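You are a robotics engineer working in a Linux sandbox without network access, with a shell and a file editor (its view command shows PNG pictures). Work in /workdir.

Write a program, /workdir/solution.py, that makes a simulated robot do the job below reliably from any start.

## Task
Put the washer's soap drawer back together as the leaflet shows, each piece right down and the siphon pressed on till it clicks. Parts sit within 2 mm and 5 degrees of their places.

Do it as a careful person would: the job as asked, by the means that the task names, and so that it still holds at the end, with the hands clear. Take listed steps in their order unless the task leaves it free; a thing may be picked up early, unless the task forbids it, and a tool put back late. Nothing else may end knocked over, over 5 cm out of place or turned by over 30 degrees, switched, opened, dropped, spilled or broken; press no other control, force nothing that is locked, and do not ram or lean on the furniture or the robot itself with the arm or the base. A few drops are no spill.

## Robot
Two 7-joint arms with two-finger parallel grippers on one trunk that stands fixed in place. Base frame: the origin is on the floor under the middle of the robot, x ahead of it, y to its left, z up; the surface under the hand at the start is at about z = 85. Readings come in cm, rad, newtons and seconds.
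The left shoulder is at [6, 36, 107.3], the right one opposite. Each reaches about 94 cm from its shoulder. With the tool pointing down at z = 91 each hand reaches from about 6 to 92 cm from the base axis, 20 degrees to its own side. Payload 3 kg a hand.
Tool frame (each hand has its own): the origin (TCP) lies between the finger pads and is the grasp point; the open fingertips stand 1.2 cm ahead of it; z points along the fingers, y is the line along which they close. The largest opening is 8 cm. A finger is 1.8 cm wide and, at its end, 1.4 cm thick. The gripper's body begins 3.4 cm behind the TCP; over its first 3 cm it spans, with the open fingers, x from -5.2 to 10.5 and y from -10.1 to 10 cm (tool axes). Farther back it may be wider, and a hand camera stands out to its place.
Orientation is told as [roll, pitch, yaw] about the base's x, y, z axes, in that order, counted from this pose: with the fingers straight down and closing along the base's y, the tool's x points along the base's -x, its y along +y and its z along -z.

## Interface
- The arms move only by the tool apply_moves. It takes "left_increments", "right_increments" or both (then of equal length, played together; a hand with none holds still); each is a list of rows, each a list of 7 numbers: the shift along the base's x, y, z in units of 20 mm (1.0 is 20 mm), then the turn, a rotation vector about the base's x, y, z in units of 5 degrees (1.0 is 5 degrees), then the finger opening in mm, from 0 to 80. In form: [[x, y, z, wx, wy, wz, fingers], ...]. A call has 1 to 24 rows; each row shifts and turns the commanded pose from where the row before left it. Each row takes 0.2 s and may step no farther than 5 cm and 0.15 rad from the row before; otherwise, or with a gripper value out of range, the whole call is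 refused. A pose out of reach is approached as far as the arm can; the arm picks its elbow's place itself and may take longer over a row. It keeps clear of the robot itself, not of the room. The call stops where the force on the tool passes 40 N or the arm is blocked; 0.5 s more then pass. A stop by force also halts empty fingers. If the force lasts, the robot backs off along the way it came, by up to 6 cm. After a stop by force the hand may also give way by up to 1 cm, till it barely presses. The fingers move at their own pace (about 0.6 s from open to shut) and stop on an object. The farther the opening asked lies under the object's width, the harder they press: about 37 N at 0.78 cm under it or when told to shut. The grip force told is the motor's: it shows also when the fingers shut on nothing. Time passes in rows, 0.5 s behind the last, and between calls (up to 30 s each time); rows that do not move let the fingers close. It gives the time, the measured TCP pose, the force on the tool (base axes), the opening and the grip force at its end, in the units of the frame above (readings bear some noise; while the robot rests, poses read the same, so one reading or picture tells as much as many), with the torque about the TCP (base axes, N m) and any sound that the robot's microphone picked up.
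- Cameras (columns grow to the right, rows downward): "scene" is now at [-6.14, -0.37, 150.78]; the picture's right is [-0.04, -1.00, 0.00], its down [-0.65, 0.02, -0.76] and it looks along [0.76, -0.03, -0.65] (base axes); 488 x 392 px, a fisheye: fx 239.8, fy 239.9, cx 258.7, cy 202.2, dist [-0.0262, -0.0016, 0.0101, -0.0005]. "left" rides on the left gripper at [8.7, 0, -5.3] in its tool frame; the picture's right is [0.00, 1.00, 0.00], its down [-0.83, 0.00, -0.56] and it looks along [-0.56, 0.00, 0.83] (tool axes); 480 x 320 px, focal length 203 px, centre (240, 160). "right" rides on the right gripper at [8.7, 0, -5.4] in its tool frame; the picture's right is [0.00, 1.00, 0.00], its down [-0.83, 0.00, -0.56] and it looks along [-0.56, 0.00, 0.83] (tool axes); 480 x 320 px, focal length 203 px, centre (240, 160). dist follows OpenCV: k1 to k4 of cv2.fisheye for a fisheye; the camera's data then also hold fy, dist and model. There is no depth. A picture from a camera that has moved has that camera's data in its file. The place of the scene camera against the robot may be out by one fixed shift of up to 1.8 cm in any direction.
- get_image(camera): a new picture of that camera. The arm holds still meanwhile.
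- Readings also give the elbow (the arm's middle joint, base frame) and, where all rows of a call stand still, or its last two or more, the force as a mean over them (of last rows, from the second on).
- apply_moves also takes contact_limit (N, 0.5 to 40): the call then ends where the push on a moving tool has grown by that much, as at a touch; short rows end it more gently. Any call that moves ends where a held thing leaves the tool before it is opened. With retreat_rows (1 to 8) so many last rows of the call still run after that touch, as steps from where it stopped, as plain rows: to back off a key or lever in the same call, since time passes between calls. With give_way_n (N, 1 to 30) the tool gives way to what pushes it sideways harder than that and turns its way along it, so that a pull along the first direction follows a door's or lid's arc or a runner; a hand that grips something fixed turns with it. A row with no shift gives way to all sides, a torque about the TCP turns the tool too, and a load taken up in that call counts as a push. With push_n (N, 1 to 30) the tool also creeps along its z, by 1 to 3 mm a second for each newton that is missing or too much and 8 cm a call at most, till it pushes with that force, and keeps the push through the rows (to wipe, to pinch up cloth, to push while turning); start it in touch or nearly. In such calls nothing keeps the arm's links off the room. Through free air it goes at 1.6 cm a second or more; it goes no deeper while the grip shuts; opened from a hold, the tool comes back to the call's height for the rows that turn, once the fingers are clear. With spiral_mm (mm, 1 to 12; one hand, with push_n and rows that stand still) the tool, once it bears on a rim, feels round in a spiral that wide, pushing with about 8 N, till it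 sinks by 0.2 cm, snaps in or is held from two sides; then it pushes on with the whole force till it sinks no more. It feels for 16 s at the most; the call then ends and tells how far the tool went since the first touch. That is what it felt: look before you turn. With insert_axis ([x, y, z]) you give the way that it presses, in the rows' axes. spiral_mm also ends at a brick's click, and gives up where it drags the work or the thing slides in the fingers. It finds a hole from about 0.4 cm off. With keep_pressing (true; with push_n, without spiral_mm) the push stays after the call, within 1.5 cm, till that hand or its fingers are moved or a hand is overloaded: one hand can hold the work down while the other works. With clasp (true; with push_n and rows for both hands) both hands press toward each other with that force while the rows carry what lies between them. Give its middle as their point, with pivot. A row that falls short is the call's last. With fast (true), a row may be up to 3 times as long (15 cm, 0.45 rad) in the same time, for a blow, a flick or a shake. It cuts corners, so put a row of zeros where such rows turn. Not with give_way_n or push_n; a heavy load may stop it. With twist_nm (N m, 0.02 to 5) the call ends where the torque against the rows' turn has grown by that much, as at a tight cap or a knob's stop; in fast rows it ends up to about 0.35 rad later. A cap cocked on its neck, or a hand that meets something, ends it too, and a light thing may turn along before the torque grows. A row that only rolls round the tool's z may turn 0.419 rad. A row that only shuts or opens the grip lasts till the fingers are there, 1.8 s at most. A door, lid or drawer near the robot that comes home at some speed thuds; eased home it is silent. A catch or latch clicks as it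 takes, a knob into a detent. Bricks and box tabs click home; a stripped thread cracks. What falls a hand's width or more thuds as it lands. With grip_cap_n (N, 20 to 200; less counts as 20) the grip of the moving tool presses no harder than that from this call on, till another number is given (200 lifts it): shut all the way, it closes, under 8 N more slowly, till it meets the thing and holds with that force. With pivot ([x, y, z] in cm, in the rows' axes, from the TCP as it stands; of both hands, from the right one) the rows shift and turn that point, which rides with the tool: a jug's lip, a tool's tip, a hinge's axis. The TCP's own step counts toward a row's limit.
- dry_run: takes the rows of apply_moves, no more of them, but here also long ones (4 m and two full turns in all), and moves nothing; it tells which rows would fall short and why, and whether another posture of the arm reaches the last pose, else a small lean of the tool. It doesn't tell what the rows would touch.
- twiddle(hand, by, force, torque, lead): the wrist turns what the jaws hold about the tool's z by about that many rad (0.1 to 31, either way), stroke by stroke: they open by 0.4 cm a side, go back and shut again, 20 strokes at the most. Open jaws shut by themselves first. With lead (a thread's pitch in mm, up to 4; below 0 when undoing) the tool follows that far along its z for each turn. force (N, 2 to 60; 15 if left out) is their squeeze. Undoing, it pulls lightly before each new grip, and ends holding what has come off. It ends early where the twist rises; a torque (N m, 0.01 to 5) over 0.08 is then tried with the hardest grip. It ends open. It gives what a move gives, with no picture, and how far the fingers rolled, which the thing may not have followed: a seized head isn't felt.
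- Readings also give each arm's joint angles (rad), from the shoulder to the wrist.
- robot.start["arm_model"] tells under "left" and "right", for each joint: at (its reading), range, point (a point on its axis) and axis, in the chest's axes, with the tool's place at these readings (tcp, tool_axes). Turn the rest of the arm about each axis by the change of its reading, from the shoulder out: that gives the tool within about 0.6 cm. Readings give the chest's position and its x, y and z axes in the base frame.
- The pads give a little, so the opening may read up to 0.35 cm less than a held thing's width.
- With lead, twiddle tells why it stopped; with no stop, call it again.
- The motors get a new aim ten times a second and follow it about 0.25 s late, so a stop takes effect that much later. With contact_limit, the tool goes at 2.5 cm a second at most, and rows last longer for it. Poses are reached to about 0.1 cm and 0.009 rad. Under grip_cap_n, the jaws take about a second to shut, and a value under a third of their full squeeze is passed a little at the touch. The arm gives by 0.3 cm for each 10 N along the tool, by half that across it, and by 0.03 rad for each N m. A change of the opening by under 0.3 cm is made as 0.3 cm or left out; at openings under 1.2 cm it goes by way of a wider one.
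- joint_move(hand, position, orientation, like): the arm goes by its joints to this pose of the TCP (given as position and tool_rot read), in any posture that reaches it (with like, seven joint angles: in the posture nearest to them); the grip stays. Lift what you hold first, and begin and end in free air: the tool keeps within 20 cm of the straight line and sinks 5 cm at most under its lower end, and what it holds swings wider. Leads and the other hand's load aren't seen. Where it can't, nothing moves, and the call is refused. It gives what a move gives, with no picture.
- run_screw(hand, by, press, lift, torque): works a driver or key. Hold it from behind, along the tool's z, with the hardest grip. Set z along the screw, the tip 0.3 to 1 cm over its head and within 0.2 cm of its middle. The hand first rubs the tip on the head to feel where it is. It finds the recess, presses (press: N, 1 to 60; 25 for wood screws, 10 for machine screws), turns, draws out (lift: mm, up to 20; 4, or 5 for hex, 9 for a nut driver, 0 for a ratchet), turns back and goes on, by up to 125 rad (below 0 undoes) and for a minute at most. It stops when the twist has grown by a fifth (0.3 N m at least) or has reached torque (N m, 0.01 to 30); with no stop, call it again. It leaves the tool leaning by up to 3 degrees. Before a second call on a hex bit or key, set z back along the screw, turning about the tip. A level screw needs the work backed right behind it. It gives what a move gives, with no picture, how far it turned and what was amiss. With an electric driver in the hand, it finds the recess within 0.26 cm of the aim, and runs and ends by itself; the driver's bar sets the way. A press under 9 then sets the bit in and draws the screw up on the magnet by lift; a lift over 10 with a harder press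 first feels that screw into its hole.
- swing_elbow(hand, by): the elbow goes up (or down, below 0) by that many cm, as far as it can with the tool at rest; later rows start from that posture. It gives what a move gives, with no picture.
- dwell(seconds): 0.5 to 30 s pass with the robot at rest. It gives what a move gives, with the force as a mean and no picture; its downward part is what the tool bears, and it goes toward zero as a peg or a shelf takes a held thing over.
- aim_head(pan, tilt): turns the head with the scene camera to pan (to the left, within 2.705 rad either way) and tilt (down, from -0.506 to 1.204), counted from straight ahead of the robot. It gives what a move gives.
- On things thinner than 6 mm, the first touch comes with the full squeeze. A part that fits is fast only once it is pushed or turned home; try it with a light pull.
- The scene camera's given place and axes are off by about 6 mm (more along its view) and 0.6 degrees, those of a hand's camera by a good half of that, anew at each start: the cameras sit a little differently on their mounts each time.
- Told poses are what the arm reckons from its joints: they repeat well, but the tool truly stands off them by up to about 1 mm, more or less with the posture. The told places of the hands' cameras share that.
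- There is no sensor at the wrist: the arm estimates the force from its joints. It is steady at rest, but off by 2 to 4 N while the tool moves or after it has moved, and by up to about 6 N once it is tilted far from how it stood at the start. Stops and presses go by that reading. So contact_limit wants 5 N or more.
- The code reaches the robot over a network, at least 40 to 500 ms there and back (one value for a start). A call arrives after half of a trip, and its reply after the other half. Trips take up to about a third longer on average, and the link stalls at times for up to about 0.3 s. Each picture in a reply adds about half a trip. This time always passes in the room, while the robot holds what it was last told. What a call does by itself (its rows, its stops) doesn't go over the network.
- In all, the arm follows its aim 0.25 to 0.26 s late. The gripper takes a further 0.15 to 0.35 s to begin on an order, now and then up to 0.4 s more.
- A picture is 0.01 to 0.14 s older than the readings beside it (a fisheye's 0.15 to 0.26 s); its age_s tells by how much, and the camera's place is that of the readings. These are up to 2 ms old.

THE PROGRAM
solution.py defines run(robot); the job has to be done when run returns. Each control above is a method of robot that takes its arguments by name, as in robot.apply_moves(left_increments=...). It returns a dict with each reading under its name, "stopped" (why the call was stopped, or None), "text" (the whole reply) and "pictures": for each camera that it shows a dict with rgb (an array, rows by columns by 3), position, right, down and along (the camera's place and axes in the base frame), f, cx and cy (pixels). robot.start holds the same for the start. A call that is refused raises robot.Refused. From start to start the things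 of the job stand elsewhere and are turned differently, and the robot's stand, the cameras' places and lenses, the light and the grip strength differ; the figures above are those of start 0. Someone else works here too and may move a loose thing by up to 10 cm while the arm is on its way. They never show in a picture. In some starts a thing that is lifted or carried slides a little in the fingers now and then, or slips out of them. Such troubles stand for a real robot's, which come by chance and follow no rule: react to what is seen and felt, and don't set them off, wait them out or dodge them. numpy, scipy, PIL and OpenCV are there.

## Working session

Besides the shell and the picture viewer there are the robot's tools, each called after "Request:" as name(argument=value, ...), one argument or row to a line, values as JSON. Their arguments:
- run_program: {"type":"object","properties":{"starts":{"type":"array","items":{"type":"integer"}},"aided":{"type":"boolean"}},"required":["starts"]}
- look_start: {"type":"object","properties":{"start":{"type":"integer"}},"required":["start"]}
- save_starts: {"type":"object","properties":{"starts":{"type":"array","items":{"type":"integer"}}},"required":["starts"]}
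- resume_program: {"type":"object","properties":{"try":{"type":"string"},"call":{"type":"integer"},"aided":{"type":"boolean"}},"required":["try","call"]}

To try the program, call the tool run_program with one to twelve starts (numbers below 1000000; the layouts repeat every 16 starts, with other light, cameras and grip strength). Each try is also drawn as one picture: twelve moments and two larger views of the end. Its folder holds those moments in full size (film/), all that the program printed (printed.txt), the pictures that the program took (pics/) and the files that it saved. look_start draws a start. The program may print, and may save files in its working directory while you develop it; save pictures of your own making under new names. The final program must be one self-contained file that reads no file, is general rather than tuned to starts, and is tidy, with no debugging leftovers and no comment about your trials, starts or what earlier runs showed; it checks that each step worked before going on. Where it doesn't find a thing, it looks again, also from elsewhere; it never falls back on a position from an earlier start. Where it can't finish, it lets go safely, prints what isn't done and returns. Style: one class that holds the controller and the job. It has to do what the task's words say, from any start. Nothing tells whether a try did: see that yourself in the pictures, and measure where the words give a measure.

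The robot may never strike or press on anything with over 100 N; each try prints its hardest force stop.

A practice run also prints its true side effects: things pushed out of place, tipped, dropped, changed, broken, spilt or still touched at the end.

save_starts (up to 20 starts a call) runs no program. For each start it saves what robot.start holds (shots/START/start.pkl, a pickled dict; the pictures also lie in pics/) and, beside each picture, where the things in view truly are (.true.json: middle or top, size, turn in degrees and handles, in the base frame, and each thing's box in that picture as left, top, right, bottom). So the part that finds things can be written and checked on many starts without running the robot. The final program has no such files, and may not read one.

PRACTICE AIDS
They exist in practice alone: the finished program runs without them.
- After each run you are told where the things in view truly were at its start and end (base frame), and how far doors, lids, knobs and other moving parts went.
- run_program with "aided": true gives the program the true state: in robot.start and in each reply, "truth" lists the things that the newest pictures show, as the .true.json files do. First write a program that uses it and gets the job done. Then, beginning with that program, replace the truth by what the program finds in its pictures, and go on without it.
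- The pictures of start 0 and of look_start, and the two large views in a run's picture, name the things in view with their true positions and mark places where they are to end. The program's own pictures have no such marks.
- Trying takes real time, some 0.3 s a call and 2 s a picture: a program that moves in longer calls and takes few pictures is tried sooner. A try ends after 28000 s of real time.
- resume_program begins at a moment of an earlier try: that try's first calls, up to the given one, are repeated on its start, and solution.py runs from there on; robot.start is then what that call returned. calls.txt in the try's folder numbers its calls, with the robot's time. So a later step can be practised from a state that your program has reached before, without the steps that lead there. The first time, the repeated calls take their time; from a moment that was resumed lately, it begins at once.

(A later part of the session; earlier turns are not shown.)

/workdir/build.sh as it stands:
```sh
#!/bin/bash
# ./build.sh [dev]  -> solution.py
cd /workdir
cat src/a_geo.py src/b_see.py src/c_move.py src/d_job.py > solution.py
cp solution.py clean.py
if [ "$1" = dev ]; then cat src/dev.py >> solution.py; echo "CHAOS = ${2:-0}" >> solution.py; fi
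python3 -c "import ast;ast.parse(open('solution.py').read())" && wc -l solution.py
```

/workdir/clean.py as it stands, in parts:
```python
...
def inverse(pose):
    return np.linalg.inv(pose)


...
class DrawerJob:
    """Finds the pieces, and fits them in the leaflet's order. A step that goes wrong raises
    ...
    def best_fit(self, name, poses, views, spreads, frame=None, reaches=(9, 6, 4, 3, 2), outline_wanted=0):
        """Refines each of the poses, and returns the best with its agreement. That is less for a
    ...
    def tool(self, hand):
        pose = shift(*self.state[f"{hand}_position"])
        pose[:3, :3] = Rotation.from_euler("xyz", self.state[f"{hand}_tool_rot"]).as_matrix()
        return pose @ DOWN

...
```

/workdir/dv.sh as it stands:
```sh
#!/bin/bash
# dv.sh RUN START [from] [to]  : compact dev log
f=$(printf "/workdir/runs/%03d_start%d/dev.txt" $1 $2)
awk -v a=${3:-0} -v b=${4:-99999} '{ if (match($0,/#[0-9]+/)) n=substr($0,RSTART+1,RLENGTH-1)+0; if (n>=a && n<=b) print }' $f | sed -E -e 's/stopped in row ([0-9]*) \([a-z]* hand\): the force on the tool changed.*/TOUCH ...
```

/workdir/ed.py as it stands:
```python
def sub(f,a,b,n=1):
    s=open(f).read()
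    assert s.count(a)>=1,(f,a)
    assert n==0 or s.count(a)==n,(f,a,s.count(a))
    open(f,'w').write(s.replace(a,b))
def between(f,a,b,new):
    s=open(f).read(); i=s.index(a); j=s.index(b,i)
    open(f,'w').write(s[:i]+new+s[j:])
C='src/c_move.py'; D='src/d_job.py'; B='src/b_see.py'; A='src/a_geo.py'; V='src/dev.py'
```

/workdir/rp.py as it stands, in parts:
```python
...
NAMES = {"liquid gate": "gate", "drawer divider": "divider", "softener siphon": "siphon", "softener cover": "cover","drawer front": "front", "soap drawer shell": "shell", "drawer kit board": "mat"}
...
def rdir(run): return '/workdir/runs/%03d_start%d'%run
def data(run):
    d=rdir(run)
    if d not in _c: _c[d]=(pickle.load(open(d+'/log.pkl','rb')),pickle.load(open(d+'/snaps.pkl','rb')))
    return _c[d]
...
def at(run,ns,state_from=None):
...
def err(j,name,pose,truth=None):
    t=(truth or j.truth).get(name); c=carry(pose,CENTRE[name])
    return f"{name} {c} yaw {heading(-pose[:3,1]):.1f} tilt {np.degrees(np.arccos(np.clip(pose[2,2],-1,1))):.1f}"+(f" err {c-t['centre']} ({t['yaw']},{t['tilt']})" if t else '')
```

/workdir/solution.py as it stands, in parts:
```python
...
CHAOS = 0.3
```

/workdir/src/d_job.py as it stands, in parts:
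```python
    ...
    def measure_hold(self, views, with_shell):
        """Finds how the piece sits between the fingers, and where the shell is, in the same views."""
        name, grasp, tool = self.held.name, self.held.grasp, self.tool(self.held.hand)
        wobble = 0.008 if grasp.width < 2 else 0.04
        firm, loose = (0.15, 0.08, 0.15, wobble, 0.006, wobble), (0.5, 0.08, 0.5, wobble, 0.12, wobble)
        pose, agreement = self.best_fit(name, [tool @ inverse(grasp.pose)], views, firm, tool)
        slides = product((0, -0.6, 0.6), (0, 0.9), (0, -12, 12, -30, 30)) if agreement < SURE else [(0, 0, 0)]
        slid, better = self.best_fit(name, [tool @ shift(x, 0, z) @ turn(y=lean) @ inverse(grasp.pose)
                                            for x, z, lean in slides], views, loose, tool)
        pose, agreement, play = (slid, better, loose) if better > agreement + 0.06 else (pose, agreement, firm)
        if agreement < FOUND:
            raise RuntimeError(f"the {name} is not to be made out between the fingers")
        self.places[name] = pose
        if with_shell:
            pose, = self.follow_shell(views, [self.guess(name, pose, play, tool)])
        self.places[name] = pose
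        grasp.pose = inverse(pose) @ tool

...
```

```bash
cd /workdir && cat rp.py && cat > t12.py <<'E'
from rp import *
import sys
run=(19,int(sys.argv[1])); log,snaps=data(run)
j=DrawerJob.__new__(DrawerJob)
for n in range(int(sys.argv[2]),int(sys.argv[3])):
    name,k,o=log[n]
    if n in snaps:
        cam,st,rd,tr=pickle.loads(snaps[n]); j.state=rd
        print(n,cam,'front',tr['front']['centre'],tr['front']['yaw'],'shell',tr['shell']['centre'],tr['shell']['yaw'],'tool',j.tool('left')[:3,3],np.degrees(rd['left_tool_rot']))
    elif 'contact_limit' in k:
        print(n,o['left_position'],np.degrees(o['left_tool_rot']),o['left_force'],o['left_torque'])
E
python3 t12.py 12 484 547
```

```text
"""offline access to a run: job,views = at(run, [call numbers]); job state is that of the LAST view"""
import pickle,cv2,numpy as np,glob,importlib
import clean as S
from clean import *
np.set_printoptions(precision=2,suppress=True,linewidth=200)
NAMES = {"liquid gate": "gate", "drawer divider": "divider", "softener siphon": "siphon", "softener cover": "cover","drawer front": "front", "soap drawer shell": "shell", "drawer kit board": "mat"}
CENTRE = {"gate": (0, 0, 3.3), "divider": (0, 0, 3.3), "siphon": (0, 0, 3.4), "cover": (0, 0, 1.25),"front": (0, -0.35, 3.5), "shell": (0, 0, 2.5), "mat": (0, 0, 0.15)}
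_c={}
def rdir(run): return '/workdir/runs/%03d_start%d'%run
def data(run):
    d=rdir(run)
    if d not in _c: _c[d]=(pickle.load(open(d+'/log.pkl','rb')),pickle.load(open(d+'/snaps.pkl','rb')))
    return _c[d]
def pics(run): return [(n,pickle.loads(b)[0]) for n,b in data(run)[1].items()]
def picfile(run,n):
    fs=sorted(glob.glob(rdir(run)+'/pics/*.png'),key=lambda f:int(f.split('/')[-1].split('_')[0]))
    fs=[f for f in fs if not f.split('/')[-1].startswith('000')]
    ks=list(data(run)[1]); return fs[len(fs)-len(ks)+ks.index(n)]
class R:
    Refused=ValueError
    def get_image(s,camera): return {'pictures':{camera:s.p}}
def at(run,ns,state_from=None):
    log,snaps=data(run); views=[]
    j=DrawerJob.__new__(DrawerJob); j.robot=R()
    last=pickle.loads(snaps[state_from or ns[-1]])
    for n in ns:
        cam,state,rd,truth=pickle.loads(snaps[n])
        j.site=None; vars(j).update(last[1]); j.state=rd; j.failed=Counter(j.failed)
        j.robot.p=dict(log[n][2]['pictures'][cam],rgb=cv2.imread(picfile(run,n))[...,::-1])
        v=j.take_view(cam); v.n=n; v.truth=truth; views.append(v)
    j.truth=truth
    return j,views
def overlay(j,v,poses=None,sc=3,crop=None,reach=3,flip=True):
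    im=cv2.resize(np.ascontiguousarray(v.picture['rgb'][...,::-1]),None,fx=sc,fy=sc,interpolation=cv2.INTER_CUBIC)
    allq=[]
    for name,pose in (poses if poses is not None else j.places).items():
        pts=j.outline(v,name,pose)[0]
        if not len(pts): continue
        q=j.project(v,pts)[0]; allq.append(q)
        t=j.trace(v,name,pose,reach)
        for p in t.pixels: cv2.circle(im,tuple(np.int32((p+.5)*sc*16-8)),24,(0,255,0),-1,cv2.LINE_AA,4)
        for p in q: cv2.circle(im,tuple(np.int32((p+.5)*sc*16-8)),20,(0,0,255),-1,cv2.LINE_AA,4)
    if crop and allq:
        q=np.vstack(allq); a=np.maximum((q.min(0)-crop)*sc,0).astype(int); b=((q.max(0)+crop)*sc).astype(int); im=im[a[1]:b[1],a[0]:b[0]]
    if flip and v.camera!='scene': im=np.ascontiguousarray(im[::-1,::-1])
    cv2.putText(im,f'{v.n}{v.camera[0]}',(4,14),0,.5,(0,255,255),1)
    return im
def sheet(ims,cols=2,out='/workdir/v/a.png',maxw=1500):
    H=max(i.shape[0] for i in ims);W=max(i.shape[1] for i in ims)
    ims=[cv2.copyMakeBorder(i,0,H-i.shape[0],0,W-i.shape[1],0) for i in ims]
    while len(ims)%cols: ims.append(np.zeros_like(ims[0]))
    im=np.vstack([np.hstack(ims[i:i+cols]) for i in range(0,len(ims),cols)])
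    if im.shape[1]>maxw: im=cv2.resize(im,None,fx=maxw/im.shape[1],fy=maxw/im.shape[1],interpolation=cv2.INTER_AREA)
    cv2.imwrite(out,im)
def err(j,name,pose,truth=None):
    t=(truth or j.truth).get(name); c=carry(pose,CENTRE[name])
    return f"{name} {c} yaw {heading(-pose[:3,1]):.1f} tilt {np.degrees(np.arccos(np.clip(pose[2,2],-1,1))):.1f}"+(f" err {c-t['centre']} ({t['yaw']},{t['tilt']})" if t else '')
484 left front [65.4, 5.3, 96.0] -90.0 shell [65.5, -5.3, 88.6] -90.0 tool [ 65.5    5.62 100.  ] [ 0.    9.68 -0.11]
486 right front [65.5, 5.2, 95.4] -90.0 shell [65.5, -5.3, 88.6] -90.0 tool [65.55  5.55 99.38] [-0.52 10.31 -0.23]
487 left front [65.5, 5.2, 95.4] -90.0 shell [65.5, -5.3, 88.6] -90.0 tool [65.55  5.55 99.38] [-0.52 10.31 -0.23]
490 [65.55, 5.49, 98.57] [-0.23  9.8  -0.29] [1.8, 0.0, 1.1] [-0.01, 0.25, -0.04]
493 [65.56, 5.47, 98.61] [-0.29 10.03 -0.17] [0.7, -0.2, 0.1] [-0.01, 0.14, -0.02]
496 [65.54, 5.65, 98.55] [-0.23 10.6  -0.69] [1.0, -1.2, -0.1] [0.06, 0.07, -0.17]
499 [65.43, 5.55, 98.6] [-0.29  9.91 -0.17] [-0.1, 0.3, 1.3] [-0.09, -0.01, -0.07]
502 [65.64, 5.55, 98.58] [-0.29 10.03 -0.17] [1.7, -0.4, 1.2] [0.1, 0.24, 0.09]
505 [65.46, 5.39, 98.59] [ 0.23  9.97 -0.11] [1.7, 0.3, 1.5] [-0.16, 0.24, 0.09]
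508 [65.39, 5.62, 98.58] [-0.29 10.31 -0.52] [1.0, -0.2, 2.0] [0.07, 0.27, 0.01]
511 [65.66, 5.47, 98.6] [-0.29 10.31 -0.52] [1.2, -0.6, 1.5] [-0.01, 0.09, 0.01]
514 [65.73, 5.77, 98.5] [-0.29 10.31 -0.06] [1.0, 0.6, 0.2] [-0.14, 0.15, -0.1]
517 [65.57, 5.18, 98.61] [-0.4   9.68  0.  ] [-0.1, -0.6, -0.2] [0.04, -0.04, -0.06]
520 [65.57, 5.82, 98.65] [ 0.23  9.97 -0.29] [-0.4, -0.7, 1.2] [0.1, 0.04, 0.0]
523 [65.24, 5.48, 98.65] [-0.29 10.2  -0.4 ] [1.8, -1.1, 1.3] [0.11, 0.13, -0.01]
526 [65.81, 5.57, 98.61] [-0.29 10.2  -0.4 ] [0.3, 0.7, 2.1] [0.07, -0.02, 0.02]
541 right front [65.4, 5.1, 96.7] -90.0 shell [65.4, -5.3, 88.6] -90.0 tool [ 65.54   5.52 100.64] [-0.29 10.37 -0.4 ]
542 left front [65.4, 5.1, 96.7] -90.0 shell [65.4, -5.3, 88.6] -90.0 tool [ 65.54   5.52 100.64] [-0.29 10.37 -0.4 ]
545 [65.49, 5.64, 94.48] [-0.29  9.91 -0.4 ] [-0.3, -1.2, 0.9] [0.11, 0.06, 0.06]
546 [65.53, 5.64, 94.37] [-0.29  9.91 -0.4 ] [-0.4, 0.1, 2.2] [-0.08, 0.19, 0.08]
```

```bash
cd /workdir && cat src/b_see.py
```

```text
class DrawerJob:
    """Finds the pieces, and fits them in the leaflet's order. A step that goes wrong raises
    RuntimeError, and the piece is then taken up again from wherever it is."""

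    def __init__(self, robot):
        self.robot = robot
        self.state = robot.start
        self.aim = {hand: self.tool(hand) for hand in SIDES}
        self.opening = {hand: WIDE_OPEN for hand in SIDES}
        self.shoulder = {hand: np.add(robot.start["chest position"],
                                      robot.start["arm_model"][hand]["point"][0]) for hand in SIDES}
        self.lens = {hand: inverse(self.tool(hand)) @ self.told_camera(robot.start["pictures"][hand])
                     for hand in SIDES}
        self.mount_error = {hand: np.zeros(6) for hand in SIDES}
        self.gain = {}
        self.places = {}    # the poses of the things that lie about or sit in the drawer
        self.site = None    # the pose of the kit board's mat as the survey left it
        self.held = None    # the piece in a hand: its name, the hand, the grasp and the mishaps since
        self.last_seen = {}
        self.failed = Counter()  # how often each hand, grasp and slide has been tried in vain
        self.misses = []    # the pieces that the fingers have missed since one was last moved
        self.doubted = []   # the pieces that a picture has missed in passing
        self.reserve = 1.0  # how much of the usual margin the plans keep
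        self.clicked = False
        self.done = []

    # ------------------------------------------------------------------------ pictures

    @staticmethod
    def told_camera(picture):
        left, _, right = np.linalg.svd(np.column_stack([picture[k] for k in ("right", "down", "along")]))
        pose = shift(*picture["position"])
        pose[:3, :3] = left @ right
        return pose

    def take_view(self, camera):
        """A new picture, with all that is needed to project into it."""
        picture = self.robot.get_image(camera=camera)["pictures"][camera]
        hands = [hand_boxes(self.tool(hand), self.gap(hand)) if hand != camera
                 else placed(self.tool(hand), fingers(self.gap(hand))) for hand in SIDES]
        view = Record(camera=camera, picture=picture, told=self.told_camera(picture),
                      error=np.zeros(6), hands=joined(hands))
        self.classify(view)
        return view

    def classify(self, view):
        """Marks how well each pixel matches each colour."""
        view.rgb = view.picture["rgb"].astype(np.float32) * self.gain.get(view.camera, np.float32(1))
        red, green, blue = cv2.split(cv2.GaussianBlur(view.rgb, (0, 0), 0.7) + 3)
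        red, blue = red / green, blue / green
        neutral = ramp(blue, 0.8, 0.88) * ramp(blue, 1.26, 1.16)
        pale = neutral * ramp(red, 0.75, 0.81) * ramp(red, 1.2, 1.1)
        mossy = neutral * ramp(red, 0.85, 0.78) * ramp(red, 0.45, 0.55)
        view.match = {"blue": ramp(blue, 1.13, 1.3) * ramp(red / blue, 0.72, 0.6),
                      "green": mossy * ramp(green, 12, 24) * ramp(green, 150, 125),
                      "white": np.maximum(pale * ramp(green, 45, 65), neutral * ramp(green, 140, 170)),
                      "grey": pale * ramp(green, 30, 45) * ramp(green - 90 * ramp(blue / red, 1.17, 1.28), 130, 100)}

    def balance_colours(self, views):
        """Takes the camera's colour cast and brightness out, going by the mat."""
        spots = carry(self.places["mat"], list(product(np.arange(-8.5, 9), np.arange(-27, 28), [0])))
        samples = []
        for view in views:
            pixels, inside = self.project(view, spots)
            column, row = pixels[inside].round().astype(int).T
            samples.append(view.picture["rgb"][row, column][view.match["green"][row, column] > 0.5])
        samples = np.vstack(samples) + 0.5
        if len(samples) > 50:
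            tint = np.median(samples / samples[:, 1:2], axis=0)
            level = np.clip(80 / np.median(samples[:, 1]), 0.75, 1.35)
            self.gain[views[0].camera] = np.float32(level * np.array([0.69, 1, 1]) / tint)
        for view in views:
            self.classify(view)

    def camera_pose(self, view):
        return view.told @ twist(self.mount_error.get(view.camera, 0) + view.error)

    def project(self, view, points):
        """The pixels of points, and which of them lie in the picture."""
        picture = view.picture
        local = carry(inverse(self.camera_pose(view)), points)
        flat = local[:, :2] / np.maximum(local[:, 2:], 0.1)
        if picture.get("model") == "fisheye":
            angle = np.arctan(np.linalg.norm(flat, axis=1, keepdims=True))
            flat = unit(flat) * angle * np.polyval([*picture["dist"][::-1], 1], angle ** 2)
        pixels = flat * [picture["f"], picture.get("fy", picture["f"])] + [picture["cx"], picture["cy"]] - 0.5
        size = np.array(picture["rgb"].shape[1::-1])
        return pixels, (local[:, 2] > 2) & (pixels > 3).all(1) & (pixels < size - 4).all(1)

    def beside_board(self, boxes):
        """Boxes of the workplace, which stay where they are if the kit board is dragged."""
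        return placed(self.places["mat"] if self.site is None else self.site, boxes)

    def things(self, without=(), colour=None):
        """The boxes of the things whose places are known, or of those of one colour."""
        return joined(placed(pose, MODELS[name].boxes) for name, pose in self.places.items()
                      if name != "mat" and name not in without and colour in (None, MODELS[name].colour))

    def hidden(self, view, name, points):
        """Which points the view cannot tell about: covered, or with a like colour behind them."""
        eye = self.camera_pose(view)[:3, 3]
        covers, backdrop = [view.hands, self.things([name])], [self.things([name], MODELS[name].colour)]
        if "mat" in self.places:
            covers += [placed(self.places["mat"], HOLDERS), self.beside_board(LEAFLET)]
            if MODELS[name].colour == "white":
                backdrop.append(self.beside_board(LEAFLET))
        return in_the_way(joined(covers), eye, points) | in_the_way(joined(backdrop), eye, points, beyond=True)

    def outline(self, view, name, pose):
        """The points of a thing's outline and marks that the view shows, their outward
        directions, and their kinds: 0 for an edge, 1 or -1 for a light or a dark line."""
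        thing = MODELS[name]
        eye = carry(inverse(pose), self.camera_pose(view)[:3, 3])
        facing = np.einsum("nkj,nj->nk", thing.normals, thing.points - eye) < 0
        keep = facing[:, 0] != facing[:, 1]
        points = thing.points[keep]
        outward = unit(np.cross(points - eye, thing.along[keep]))
        outward *= np.sign((outward * thing.normals[keep].sum(1)).sum(1))[:, None]
        keep = thing.inner[keep] | ~pierces(thing.hulls, eye, points + 0.12 * outward)
        points, outward, kinds = points[keep], outward[keep], np.zeros(keep.sum())
        if thing.marks:
            spots, along, signs = thing.marks
            keep = ~in_the_way(thing.boxes, eye, spots + 0.1 * Z)
            points, kinds = np.vstack([points, spots[keep]]), np.r_[kinds, signs[keep]]
            outward = np.vstack([outward, unit(np.cross(spots - eye, along))[keep]])
        points, outward = carry(pose, points), outward @ pose[:3, :3].T
        keep = self.project(view, points)[1]
        points, outward, kinds = points[keep], outward[keep], kinds[keep]
        both_sides = np.vstack([points + 0.15 * outward, points - 0.2 * outward])
        hidden = self.hidden(view, name, both_sides).reshape(2, -1).any(0)
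        return points[~hidden], outward[~hidden], kinds[~hidden]

    def trace(self, view, name, pose, reach):
        """Looks for the real edge within reach pixels across each point of the outline."""
        points, outward, kinds = self.outline(view, name, pose)
        if not len(points):
            return None
        pixels = self.project(view, points)[0]
        eye = self.camera_pose(view)[:3, 3]
        along = unit(self.project(view, points + 0.02 * unit(np.cross(points - eye, outward)))[0] - pixels)
        across = along[:, ::-1] * [1, -1]
        across *= np.sign(((self.project(view, points + 0.02 * outward)[0] - pixels) * across).sum(1))[:, None]
        steps = np.arange(-reach - 3, reach + 3.1, 0.5)
        grid = pixels[:, None] + steps[:, None] * across[:, None]

        def sample(image):
            return sum(cv2.remap(image, (grid + k * along[:, None]).astype(np.float32), None,
                                 cv2.INTER_LINEAR, borderMode=cv2.BORDER_REPLICATE) for k in (-1, 0, 1)) / 3

        colours, match = sample(view.rgb), sample(view.match[MODELS[name].colour])
        slope = 2 * gaussian_filter1d(colours, 1.2, axis=1, order=1)
        ridge = -4 * kinds[:, None] * gaussian_filter1d(colours.mean(2), 2.0, axis=1, order=2)
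        edge = (kinds == 0)[:, None]
        if MODELS[name].colour == "blue":
            step = slope @ [0.6, 0.4, -1.0]
        else:
            step = np.linalg.norm(slope, axis=2) / np.sqrt(3)
        strength = np.where(edge, step, 2 * ridge)
        inside = np.maximum(np.roll(match, 3, axis=1), np.roll(match, 5, axis=1))
        outside = np.minimum(np.roll(match, -4, axis=1), np.roll(match, -6, axis=1))
        likely = np.where(edge, (0.05 + inside) * (1.25 - outside), 1.0)
        peak = (strength >= np.roll(strength, 1, axis=1)) & (strength > np.roll(strength, -1, axis=1))
        worth = np.where(peak & (abs(steps) <= reach) & (strength > 2.5),
                         np.sqrt(abs(strength)) * likely * np.exp(-0.5 * (steps / reach) ** 2), 0)
        rows, best = np.arange(len(points)), np.clip(worth.argmax(1), 1, len(steps) - 2)
        before, at, after = (strength[rows, best + k] for k in (-1, 0, 1))
        offset = steps[best] + 0.25 * (before - after) / np.minimum(before - 2 * at + after, -1e-6)
        found = worth[rows, best] > 0.3
        return Record(points=carry(inverse(pose), points[found]), across=across[found], edge=edge[found, 0],
                      pixels=(pixels + offset[:, None] * across)[found], offset=offset[found],
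                      likely=np.minimum(likely[rows, best][found], 1), strength=at[found], expected=len(points))

    def agreement(self, name, pose, views, outline_wanted=0):
        """The share of a thing's outline that the views bear out, counting at least so many points."""
        traces = [trace for trace in (self.trace(view, name, pose, 3) for view in views) if trace]
        hits = sum((np.exp(-0.5 * (trace.offset / 0.8) ** 2) * ramp(trace.likely, 0.05, 0.4)
                    * ramp(trace.strength, 2.5, 6.5)).sum() for trace in traces)
        return hits / max(sum(trace.expected for trace in traces) + 5, outline_wanted)

    @staticmethod
    def guess(name, pose, spreads, frame=None):
        """A pose to be refined, and how far it may be off along and about the frame's axes."""
        if frame is None:
            frame = shift(*carry(pose, MODELS[name].middle))
        return Record(name=name, pose=pose, frame=frame, spreads=np.array(spreads, float))

    def refine(self, guesses, views, reaches=(8, 5, 3, 2), view_play=0.0, calibrate=False):
        """Fits things to the edges in the views, by robust least squares, and returns their poses.

        view_play: how far each view after the first may be out. calibrate: fit the mounts, too."""
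        count, cameras = len(guesses), sorted({view.camera for view in views})
        spreads = [guess.spreads for guess in guesses]
        spreads += [np.repeat([1, 0.015], 3) * max(view_play * (k > 0 or calibrate), 1e-4)
                    for k in range(len(views))]
        spreads += [np.repeat([0.3, 0.006], 3) * (1 if calibrate else 1e-4) for _ in cameras]
        blocks = len(spreads)
        spreads = np.r_[np.concatenate(spreads), np.full(count * len(views), 0.3)]
        values = np.zeros(len(spreads))
        if calibrate:
            values[6 * (count + len(views)):6 * blocks] = np.concatenate([self.mount_error[c] for c in cameras])

        def apply():
            sixes = values[:6 * blocks].reshape(-1, 6)
            for view, error in zip(views, sixes[count:]):
                view.error = error.copy()
            if calibrate:
                self.mount_error.update(zip(cameras, sixes[count + len(views):].copy()))
            return [guess.frame @ twist(six) @ inverse(guess.frame) @ guess.pose
                    for guess, six in zip(guesses, sixes)]

        poses = apply()
        for reach in reaches:
            traces = {(g, v): self.trace(views[v], guesses[g].name, poses[g], reach)
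                      for g, v in product(range(count), range(len(views)))}
            for scale in (reach / 2.5, reach / 4, reach / 5):
                normal, pull = np.diag(spreads ** -2), values / spreads ** 2
                for (g, v), trace in traces.items():
                    if not trace or not len(trace.points):
                        continue
                    view, swell = views[v], 6 * blocks + g * len(views) + v
                    camera, points = self.camera_pose(view), carry(poses[g], trace.points)
                    miss = ((self.project(view, points)[0] - trace.pixels) * trace.across).sum(1)
                    miss += values[swell] * trace.edge
                    local = carry(inverse(camera), points)
                    slope = np.column_stack([trace.across, -(trace.across * local[:, :2]).sum(1) / local[:, 2]])
                    slope *= view.picture["f"] / local[:, 2:]
                    to_frame = inverse(guesses[g].frame)
                    own = slope @ (to_frame @ camera)[:3, :3].T
                    by_camera = -np.hstack([slope, np.cross(local, slope)])
                    jacobian = np.zeros((len(miss), len(values)))
                    jacobian[:, 6 * g:6 * g + 6] = np.hstack(
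                        [own, np.cross(carry(to_frame, points) - values[6 * g:6 * g + 3], own)])
                    for block in (count + v, count + len(views) + cameras.index(view.camera)):
                        jacobian[:, 6 * block:6 * block + 6] = by_camera
                    jacobian[:, swell] = trace.edge
                    weight = (0.3 + 0.7 * trace.likely) / (1 + (miss / scale) ** 2) ** 2 / max(scale, 0.6) ** 2
                    normal += jacobian.T @ (jacobian * weight[:, None])
                    pull += jacobian.T @ (weight * miss)
                values -= np.linalg.solve(normal, pull)
                poses = apply()
        return poses

    def matches(self, name, views, spots):
        """For each view, how well each spot has a thing's colour; nan where the view cannot tell."""
        matches = np.full((len(views), len(spots)), np.nan, np.float32)
        motley = joined(self.beside_board(boxes) for boxes in (LEAFLET, OFF_TABLE) if "mat" in self.places)
        for match, view in zip(matches, views):
            pixels, shown = self.project(view, spots)
            shown[shown] = ~(self.hidden(view, name, spots[shown])
                             | in_the_way(motley, view.told[:3, 3], spots[shown], beyond=True))
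            column, row = pixels[shown].round().astype(int).T
            match[shown] = view.match[MODELS[name].colour][row, column]
        return matches

    @staticmethod
    def template(name, pose, height, cell):
        """A filter that answers to a thing's cross section with free space round it."""
        thing = MODELS[name]
        size = int(np.linalg.norm(carry(pose, thing.corners)[:, :2], axis=1).max() / cell) + 5
        inner = np.zeros((2 * size + 1,) * 2, np.uint8)
        for frame, half in zip(*placed(pose, thing.boxes)):
            ends = carry(frame, np.array(list(product((-1, 1), repeat=3))) * half)
            if name == "shell" or ends[:, 2].min() - 0.3 < height < ends[:, 2].max() + 0.3:
                cv2.fillConvexPoly(inner, cv2.convexHull(np.int32((ends[:, 1::-1] / cell + size) * 16)), 1, shift=4)
        outer = cv2.dilate(inner, np.ones((7, 7))) - inner
        return np.float32(inner / inner.sum() - outer / outer.sum())

    def candidates(self, name, views, middle, extent, floors, yaws, count):
        """Rough poses of a thing: so many for each way that it can lie on each of the floors."""
        thing, cell, poses = MODELS[name], 0.4, []
        xs, ys = (np.arange(at - far, at + far, cell) for at, far in zip(middle, extent))
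        for (rest, height), floor in product(thing.rests, floors):
            lying = shift(*-carry(rest, thing.middle)[:2], -carry(rest, thing.corners)[:, 2].min()) @ rest
            spots = np.stack(np.meshgrid(xs, ys, [floor + height], indexing="ij"), -1).reshape(-1, 3)
            space = np.nan_to_num(np.fmin.reduce(self.matches(name, views, spots)) - 0.4).reshape(len(xs), len(ys))
            found, distinct = [], []
            for yaw in yaws:
                score = cv2.filter2D(space, -1, self.template(name, turn(z=yaw) @ lying, height, cell),
                                     borderType=cv2.BORDER_CONSTANT)
                for _ in range(2):
                    i, j = np.unravel_index(score.argmax(), score.shape)
                    found.append((score[i, j], shift(xs[i], ys[j], floor) @ turn(z=yaw) @ lying))
                    score[max(i - 8, 0):i + 9, max(j - 8, 0):j + 9] = -1
            for score, pose in sorted(found, key=lambda entry: -entry[0]):
                if score > 0.2 and len(distinct) < count and all(
                        min(self.mismatch(name, pose, alike) for alike in (other, half_turned(other, thing.middle))) > 2
                        for other in distinct):
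                    distinct.append(pose)
            poses += distinct
        return poses

    def tumbled(self, name, views, middle, count=12):
        """Rough poses of a piece that may lean any way: those that best fill what has its colour."""
        thing, cell, shape = MODELS[name], 0.4, np.array([90, 90, 36])
        corner = np.r_[middle[:2] - cell * shape[:2] / 2, TABLE_HEIGHT - 2 * cell]
        spots = corner + cell * np.indices(shape).reshape(3, -1).T
        votes = np.nansum(self.matches(name, views, spots) - 0.6, axis=0) / len(views)
        space = np.where(spots[:, 2] > TABLE_HEIGHT - cell, votes, -0.4).reshape(shape)
        centres = np.argsort(-gaussian_filter(np.maximum(space, 0), 2.0), axis=None)[:1200]
        centres = np.column_stack(np.unravel_index(centres, shape))
        padded = np.pad(gaussian_filter(space, 0.6), 24, constant_values=-0.2)
        strides = np.array(padded.strides) // padded.itemsize
        rim = (thing.points - thing.middle)[::len(thing.points) // 50]
        probes = np.vstack([rim - 0.3 * unit(rim), rim + 0.9 * unit(rim)])
        weights, found, poses = np.repeat([1.0, -0.7], len(rim)), [], []
        for rotation in Rotation.random(3000, random_state=0):
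            offsets = np.rint(rotation.apply(probes) / cell).astype(int) @ strides
            scores = padded.take(((centres + 24) @ strides)[:, None] + offsets) @ weights
            found.append((scores.max(), corner + cell * centres[scores.argmax()], rotation))
        for score, centre, rotation in sorted(found, key=lambda entry: -entry[0]):
            pose = twist([*centre, *rotation.as_rotvec()]) @ shift(*-thing.middle)
            if len(poses) < count and all(self.mismatch(name, pose, other) > 2 for other in poses):
                poses.append(pose)
        return poses

    @staticmethod
    def mismatch(name, pose, other):
        """How far the corners of a thing lie apart between two poses, at the most."""
        thing = MODELS[name]
        corners = np.outer([0, 6.8], Z) if name == "siphon" else thing.corners
        spins = (0, 180) if name in ("gate", "divider") else (0,)
        return min(np.linalg.norm(carry(pose @ turn(z=spin), corners) - carry(other, corners), axis=1).max()
                   for spin in spins)

    def best_fit(self, name, poses, views, spreads, frame=None, reaches=(9, 6, 4, 3, 2), outline_wanted=0):
        """Refines each of the poses, and returns the best with its agreement. That is less for a
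        loose piece that would be sunk in the table or hang in the air."""
        best = None, 0.0
        for pose in poses:
            pose, = self.refine([self.guess(name, pose, spreads, frame)], views, reaches)
            agreement = self.agreement(name, pose, views, outline_wanted)
            if name in ORDER and not self.held:
                boxes, supports = placed(pose, MODELS[name].boxes), joined([self.ground(), self.things([name])])
                agreement -= 0.3 * max(-clearance(boxes, self.ground()) - 0.25, clearance(boxes, supports) - 0.4, 0)
            best = max(best, (pose, agreement), key=lambda entry: entry[1])
        return best
```

```bash
cd /workdir && cat > t13.py <<'E'
from rp import *
import sys
for run,n in (((19,22),699),((19,22),753),((19,38),None),((19,6),None),((19,13),None),((19,28),None)):
    log,snaps=data(run)
    if n is None:
        import re
        n0=int(re.findall(r'#(\d+) t=\d+ INSERT front',open(rdir(run)+'/dev.txt').read())[0])
        n=[k for k in snaps if k>n0][1]
    ks=[k for k in snaps if k<=n][-2:]
    j,v=at(run,ks); name,grasp,tool=j.held.name,j.held.grasp,j.tool(j.held.hand)
    for wob in (0.008,0.03,0.1):
        pose,a=j.best_fit(name,[tool@inverse(grasp.pose)],v[::-1],(0.15,0.08,0.3,wob,0.006,wob),tool)
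        print(run,n,wob,f'{a:.2f}',err(j,name,pose))
E
python3 t13.py
```

```text
(19, 22) 699 0.008 0.62 front [70.73  5.44 95.98] yaw -89.2 tilt 0.8 err [ 0.03  0.54 -0.32] (-89.0,8)
(19, 22) 699 0.03 0.66 front [70.74  5.35 96.05] yaw -89.3 tilt 1.5 err [ 0.04  0.45 -0.25] (-89.0,8)
(19, 22) 699 0.1 0.69 front [70.73  5.04 96.23] yaw -89.3 tilt 7.0 err [ 0.03  0.14 -0.07] (-89.0,8)
(19, 22) 753 0.008 0.73 front [70.6   5.5  96.46] yaw -89.5 tilt 0.3 err [ 0.1   0.3  -0.24] (-90.0,3)
(19, 22) 753 0.03 0.82 front [70.59  5.35 96.54] yaw -89.7 tilt 2.2 err [ 0.09  0.15 -0.16] (-90.0,3)
(19, 22) 753 0.1 0.81 front [70.58  5.35 96.54] yaw -89.7 tilt 2.3 err [ 0.08  0.15 -0.16] (-90.0,3)
(19, 38) 415 0.008 0.61 front [70.67  5.31 95.86] yaw -89.6 tilt 0.1 err [ 0.07  0.41 -0.44] (-90.0,5)
(19, 38) 415 0.03 0.72 front [70.73  4.98 96.15] yaw -90.2 tilt 4.7 err [ 0.13  0.08 -0.15] (-90.0,5)
(19, 38) 415 0.1 0.70 front [70.72  4.95 96.16] yaw -90.5 tilt 5.0 err [ 0.12  0.05 -0.14] (-90.0,5)
(19, 6) 455 0.008 0.53 front [70.22  5.19 96.2 ] yaw -89.3 tilt 0.5 err [-0.18  0.49 -0.2 ] (-90.0,11)
(19, 6) 455 0.03 0.65 front [70.22  5.06 96.29] yaw -89.2 tilt 2.9 err [-0.18  0.36 -0.11] (-90.0,11)
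(19, 6) 455 0.1 0.79 front [70.31  4.64 96.57] yaw -89.4 tilt 10.5 err [-0.09 -0.06  0.17] (-90.0,11)
(19, 13) 301 0.008 0.71 front [65.47  5.45 96.69] yaw -89.5 tilt 0.4 err [ 0.07  0.05 -0.01] (-90.0,1)
(19, 13) 301 0.03 0.71 front [65.46  5.46 96.69] yaw -89.5 tilt 0.5 err [ 0.06  0.06 -0.01] (-90.0,1)
(19, 13) 301 0.1 0.71 front [65.46  5.46 96.69] yaw -89.5 tilt 0.5 err [ 0.06  0.06 -0.01] (-90.0,1)
(19, 28) 408 0.008 0.80 front [65.46  5.19 96.4 ] yaw -89.9 tilt 0.3 err [ 0.16 -0.01 -0.1 ] (-90.0,0)
(19, 28) 408 0.03 0.80 front [65.46  5.19 96.4 ] yaw -89.9 tilt 0.3 err [ 0.16 -0.01 -0.1 ] (-90.0,0)
(19, 28) 408 0.1 0.80 front [65.46  5.19 96.4 ] yaw -89.9 tilt 0.3 err [ 0.16 -0.01 -0.1 ] (-90.0,0)
```

```bash
cd /workdir && cat > p.py <<'E'
from ed import *
sub(D,"""        wobble = 0.008 if grasp.width < 2 else 0.04
""","""        wobble = 0.1 if name == "front" else 0.008 if grasp.width < 2 else 0.04  # its rounded rim lets it rock
""")
E
PYTHONPATH=. python3 p.py; cat t_drop.py | head -40
```

```text
import glob,re,sys
from rp import *
for d in sorted(glob.glob('runs/*_start*')):
    run=tuple(map(int,re.findall(r'\d+',d)))
    if run[0]<int(sys.argv[1]) or not glob.glob(d+'/snaps.pkl'): continue
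    txt=open(d+'/dev.txt').read().split('\n'); log,snaps=data(run); last=''
    for i,l in enumerate(txt):
        if re.match(r'#\d+ t=\d+ (PICK|HANDOVER|INSERT|ASIDE)',l): last=l.split()[2]
        m=re.match(r'Setback: the (\w+) has slipped',l)
        if not m: continue
        n=int(re.search(r'#(\d+)',next(x for x in txt[i:] if x.startswith('#')))[1])
        t=next((t for k in range(n+1,min(n+40,len(log))) for t in (log[k][2].get('truth') or []) if NAMES.get(t['name'])==m[1] and log[k][0]=='get_image'),None)
        sh=pickle.loads(snaps[min(k for k in snaps if k>n)])[3]['shell']['centre']
        print(run,m[1],last,t and (np.array(t['centre'])-[sh[0],sh[1],86.1],t['tilt']))
```

```bash
cd /workdir && cat > t14.py <<'E'
"""real slips: path length / time since grasp, where it was and where it landed (shell frame)"""
import glob,re,sys
from rp import *
for d in sorted(glob.glob('runs/*_start*')):
    run=tuple(map(int,re.findall(r'\d+',d)))
    if run[0]<int(sys.argv[1]) or not glob.glob(d+'/snaps.pkl'): continue
    try: log,snaps=data(run)
    except Exception: continue
    for n,(name,k,o) in enumerate(log):
        if name=='apply_moves' and 'left the tool' in o['text']:
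            h='left' if 'left_increments' in k else 'right'
            m=n; L=0; p=np.array(o[h+'_position'])
            while m>0:
                m-=1; nm,kk,oo=log[m]
                if h+'_position' not in oo: continue
                q=np.array(oo[h+'_position']); L+=np.linalg.norm(p-q); p=q
                if nm=='apply_moves' and h+'_increments' in kk and kk[h+'_increments'][0][6]>0: break
            pn=max([x for x in snaps if x<n],default=None)
            if pn is None: continue
            st=pickle.loads(snaps[pn]); sh=np.array([*st[1]['places']['shell'][:2,3],86.1])
            txt=open(d+'/dev.txt').read()
            ev=[x for x in re.findall(r'#(\d+) t=\d+ (PICK|HANDOVER|INSERT|ASIDE|UNTWIST|CHAOS) ?(\w*)',txt) if int(x[0])<n]
            piece=[x[2] for x in ev if x[1]=='PICK'][-1] if any(x[1]=='PICK' for x in ev) else '?'
            if ev and ev[-1][1]=='CHAOS': continue
            t=next((t for kq in range(n+1,min(n+60,len(log))) for t in (log[kq][2].get('truth') or []) if NAMES.get(t['name'])==piece and log[kq][0]=='get_image'),None)
            print(run,n,piece,ev[-1][1][:3],f"L{L:.0f} t{o['time']-oo['time']:.0f}",(np.array(o[h+'_position'])-sh).round(0),'->',t and ((np.array(t['centre'])-sh).round(0),t['tilt']))
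E
python3 t14.py 12 | sed -E 's/array//; s/ +/ /g; s/\[ /[/g'
```

```text
(12, 12) 65 front PIC L7 t4 [-0. 14. 14.] -> (([-1., 15., 4.]), 18)
(12, 12) 250 siphon HAN L41 t20 [-20. 4. 10.] -> (([-25., 9., -0.]), 90)
(12, 12) 377 front INS L21 t8 [-11. 17. 15.] -> (([-16., 20., 3.]), 5)
(12, 2) 145 siphon HAN L18 t8 [-1. -10. 10.] -> (([4., -7., 4.]), 157)
(14, 10) 63 gate PIC L9 t5 [-5. 17. 15.] -> (([-5., 17., 3.]), 7)
(14, 10) 92 front ASI L23 t8 [-16. 22. 15.] -> (([-22., 23., 0.]), 90)
(14, 10) 347 front INS L28 t21 [-9. 18. 15.] -> (([-13., 21., 1.]), 92)
(14, 5) 128 siphon HAN L27 t13 [-15. -8. 11.] -> (([-12., -18., -0.]), 90)
(14, 5) 242 front PIC L7 t5 [-6. 24. 14.] -> (([-5., 28., 1.]), 90)
(14, 6) 252 siphon HAN L38 t6 [-22. -40. 20.] -> (([-21., 6., -0.]), 90)
(14, 6) 312 siphon INS L85 t49 [-12. -3. 15.] -> (([-12., -10., 0.]), 80)
(14, 8) 280 cover ASI L25 t9 [-17. -19. 5.] -> (([-16., -21., 0.]), 0)
(15, 10) 108 front PIC L6 t4 [-3. 21. 12.] -> (([-3., 22., 4.]), 0)
(15, 10) 169 divider INS L16 t7 [3. 9. 14.] -> (([2., 11., 3.]), 12)
(15, 8) 227 cover PIC L8 t4 [-7. -15. 10.] -> (([-8., -17., 1.]), 0)
(16, 10) 111 gate HAN L0 t2 [-16. -7. 13.] -> (([-16., -2., -1.]), 90)
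(16, 10) 275 siphon HAN L16 t8 [-3. -20. 10.] -> (([-6., -43., -0.]), 90)
(16, 10) 378 siphon HAN L26 t10 [-16. -8. 10.] -> (([-17., -11., -0.]), 93)
(16, 10) 527 front HAN L23 t13 [-19. 12. 12.] -> (([-22., 7., 0.]), 90)
(16, 33) 76 gate INS L23 t8 [-9. 6. 15.] -> (([-11., 7., -0.]), 93)
(16, 33) 227 divider INS L20 t7 [3. 5. 15.] -> (([7., 15., 1.]), 90)
(16, 39) 142 divider ASI L48 t59 [-11. 0. 15.] -> (([-32., -0., 1.]), 90)
(17, 12) 330 cover INS L22 t11 [-1. -16. 15.] -> (([0., -18., 1.]), 0)
(17, 2) 159 siphon HAN L35 t11 [-20. -15. 10.] -> (([-22., -22., -0.]), 90)
(17, 2) 307 front PIC L2 t5 [2. 25. 9.] -> (([2., 24., 4.]), 0)
(17, 2) 337 front INS L11 t10 [-0. 18. 14.] -> (([-0., 23., 1.]), 90)
(17, 2) 367 front HAN L14 t10 [-12. 23. 5.] -> (([-11., 23., 1.]), 90)
(17, 2) 426 front INS L62 t32 [-14. 34. 18.] -> (([-15., 41., 0.]), 90)
(17, 33) 149 divider INS L7 t6 [3. 17. 13.] -> (([-1., 19., 3.]), 24)
(17, 33) 191 front ASI L16 t8 [-13. 24. 9.] -> (([-7., 24., 4.]), 0)
(17, 35) 194 siphon HAN L35 t24 [-19. -5. 10.] -> (([-21., -6., -0.]), 90)
(17, 35) 256 siphon INS L13 t22 [-16. -3. 12.] -> (([-17., -3., -0.]), 90)
(17, 35) 319 siphon INS L27 t26 [-8. -13. 14.] -> (([-35., 5., -0.]), 90)
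(17, 35) 407 siphon UNT L10 t22 [-21. -6. 8.] -> (([-21., -4., -0.]), 93)
(17, 39) 220 siphon INS L62 t42 [-19. 26. 18.] -> (([-24., 27., -0.]), 90)
(17, 5) 172 divider INS L7 t7 [3. 17. 13.] -> (([3., 17., 3.]), 2)
(19, 12) 75 gate HAN L15 t11 [-19. 14. 6.] -> (([-16., 12., -1.]), 90)
(19, 12) 174 front ASI L11 t7 [-7. 14. 11.] -> (([-6., 14., 2.]), 72)
(19, 12) 288 siphon INS L4 t20 [-15. 7. 12.] -> (([-13., 8., -0.]), 93)
(19, 33) 133 gate HAN L4 t8 [-12. 20. 4.] -> (([-11., 20., -0.]), 101)
(19, 33) 164 gate HAN L8 t10 [-12. 16. 5.] -> (([-13., 17., -0.]), 99)
(19, 33) 466 siphon HAN L3 t6 [-1. -26. 5.] -> (([0., -26., 1.]), 90)
(19, 33) 608 cover UNT L15 t8 [-23. -8. 7.] -> (([-21., -13., 0.]), 0)
(19, 39) 161 siphon HAN L49 t18 [-20. -1. 9.] -> (([-17., 4., -0.]), 90)
(19, 39) 276 cover INS L29 t13 [-11. -12. 15.] -> (([-10., -15., 1.]), 13)
(19, 39) 347 front PIC L2 t5 [-7. 24. 9.] -> (([-7., 24., 4.]), 0)
(19, 6) 300 siphon HAN L40 t6 [-20. -2. 11.] -> (([-20., 4., -0.]), 90)
(19, 6) 471 front INS L28 t54 [-0. 11. 13.] -> (([-0., 14., 2.]), 74)
```

```bash
cd /workdir && python3 t_sl.py 19 | sed -E 's/ +/ /g; s/\[ /[/g' | cut -c1-170; grep -h "SEARCH" runs/019_start38/dev.txt | head -2; ./dv.sh 19 38 55 70 | grep -v "^ [a-z]" | tail -12; ./dv.sh 19 38 242 255
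```

```text
(19, 22) 134 divider [-5.5 0. 0. ] False from [2.9 15. 1.3] 68 moved [0. 0. 0.] 68 shell [0. 0.] F None
(19, 22) 174 divider [-3. 0. 0.] False from [2.9 15. 1.3] 68 moved [0. 0. 0.] 68 shell [0. 0.] F None
(19, 22) 213 divider [-2.6 -1.5 0. ] False from [2.9 15. 1.3] 68 moved [-1. -0.4 -0.1] 71 shell [0. 0.] F None
(19, 22) 356 siphon [-1.5 -2.6 0. ] True from [15. -12.2 -0.2] 90 moved [0. -0.5 0. ] 90 shell [0. 0.] F [1.0, 1.2, 0.1]
(19, 22) 400 siphon [-0. -3. 0.] False from [15. -12.7 -0.2] 90 moved [0.8 -0.6 0. ] 90 shell [0. 0.] F None
(19, 29) 323 divider [0. 5.5 0. ] False from [3. 7.1 3.7] 0 moved [-0.1 -0.9 -3.2] 90 shell [0. 0.] F None
(19, 38) 154 siphon [-1.5 -2.6 0. ] False from [15. -12.2 -0.2] 90 moved [-0.9 -1.8 0. ] 90 shell [0. 0.] F None
(19, 38) 201 siphon [-1.5 -2.6 0. ] False from [14.1 -14. -0.2] 90 moved [-1.4 -1.7 0. ] 90 shell [0. 0.] F None
(19, 6) 173 siphon [-0. -5.5 0. ] False from [15. -12.2 -0.2] 90 moved [1.1 -1.9 0. ] 90 shell [0. 0.] F None
(19, 6) 490 front [-3. 0. 0.] False from [-0.6 13.7 2.1] 74 moved [-2.7 -0.2 -0.1] 76 shell [0. 0.] F None
(19, 6) 530 front [-5.5 0. 0. ] False from [-3.3 13.5 2. ] 76 moved [-5.3 0. -0.1] 82 shell [0. 0.] F None
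#56 t=89 SEARCH siphon
#187 t=385 SEARCH siphon
 #56 fit 10x12 0.66 front y170.3 t0.4 e [0.04 0.18 -0.14] y170.0 t0
 #56 fit 17x12 0.69 mat y-89.8 t0.1 e [0.1 0.11 -0.15] y-90.0 t0
 #56 fit 1x12 0.62 gate y-89.7 t0.1 e [0.03 0.15 -0.22] y-90.0 t0
 #56 fit 1x12 0.51 divider y-89.8 t0.2 e [0.04 0.12 -0.21] y-90.0 t0
 #56 fit 32x12 0.68 cover y-23.2 t0.9 e [0.17 -0.08 0.03] y-23.0 t0
 #56 fit 10x12 0.68 cover y-23.2 t0.9 e [0.17 -0.08 0.04] y-23.0 t0
 #56 fit 16x12 0.03 siphon y60.2 t90.1 e [-15.51 -14.46 0.36] y-129.0 t90
#56 t=89 SEARCH siphon
 #70 fit 1x4 0.78 shell y-89.7 t0.2 e [0.03 -0.08 -0.18] y-90.0 t0
 #70 fit 29x4 0.87 siphon y-128.6 t90.2 e [0.06 -0.09 -0.1] y-129.0 t90
 #70 fit 10x4 0.87 siphon y-128.5 t90.4 e [0.06 -0.08 -0.11] y-129.0 t90
#70 t=140 PICK gate left cost 0.0 open 1.9 w 0.3 [65.28 11.5 92.12 0.51 -9.86 0.11] in piece [-0.06 0. 6.24] [0.17 0. -0.98]
 #242 fit 1x4 0.72 shell y-89.8 t0.5 e [0.07 -0.03 -0.23] y-90.0 t0
 #242 fit 29x4 0.87 siphon y-131.3 t90.0 e [0.12 -0.06 -0.1] y48.0 t90
 #242 fit 10x4 0.87 siphon y-131.2 t90.2 e [0.13 -0.05 -0.11] y48.0 t90
#242 t=491 PICK siphon right cost 7.9 open 5.9 w 4.34558441227157 [81.51 -19.45 86.54 1.15 -14.8 3.85] in piece [-0.74 -0.06 1.04] [0.97 0.18 0.18]
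 #247 fit 1x1 0.78 siphon y-130.9 t90.2 e [0.12 -0.04 -0.11] y48.0 t90
 #249 right [81.5, -19.51, 87.99] F[0.2, 0.3, 1.9] gap 5.88 
 #250 right [81.49, -19.5, 86.57] F[0.6, 0.2, 1.5] gap 5.88 
Setback: the fingers missed the siphon.
#254 t=515 SEARCH siphon
```

```bash
cd /workdir && ./build.sh && awk 'length>120 {print FILENAME": "FNR": "length}' src/[a-d]_*.py; python3 - <<'E'
import ast,re
s=open('clean.py').read(); t=ast.parse(s)
names=[n.name for n in ast.walk(t) if isinstance(n,ast.FunctionDef)]
for n in t.body:
    if isinstance(n,ast.Assign):
        names+=[x.id for tg in n.targets for x in ast.walk(tg) if isinstance(x,ast.Name)]
    if isinstance(n,(ast.Import,ast.ImportFrom)): names+=[a.asname or a.name for a in n.names]
print('unused',[n for n in names if len(re.findall(r'\b%s\b'%n,s))<2])
attrs=set(re.findall(r'self\.(\w+)',s)); print('attr once',[a for a in attrs if len(re.findall(r'\b%s\b'%a,s))<3 and a not in names])
for f in ast.walk(t):
    if isinstance(f,ast.FunctionDef):
        st={x.id for x in ast.walk(f) if isinstance(x,ast.Name) and isinstance(x.ctx,ast.Store)}|{a.arg for a in f.args.args}
        ld={x.id for x in ast.walk(f) if isinstance(x,ast.Name) and isinstance(x.ctx,ast.Load)}
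        u=st-ld-{'_','self'}
        if u: print(f.name,u)
        if not ast.get_docstring(f) and f.end_lineno-f.lineno>8: print('nodoc',f.name,end='; ')
E
```

```text
1678 solution.py
src/d_job.py: 296: 125
src/d_job.py: 300: 131
src/d_job.py: 307: 122
src/d_job.py: 592: 124
unused ['__init__']
attr once []
nodoc plate; nodoc front; nodoc __init__; tumbled {'score'}
nodoc pick; nodoc hand_over; nodoc run; nodoc way; 
```

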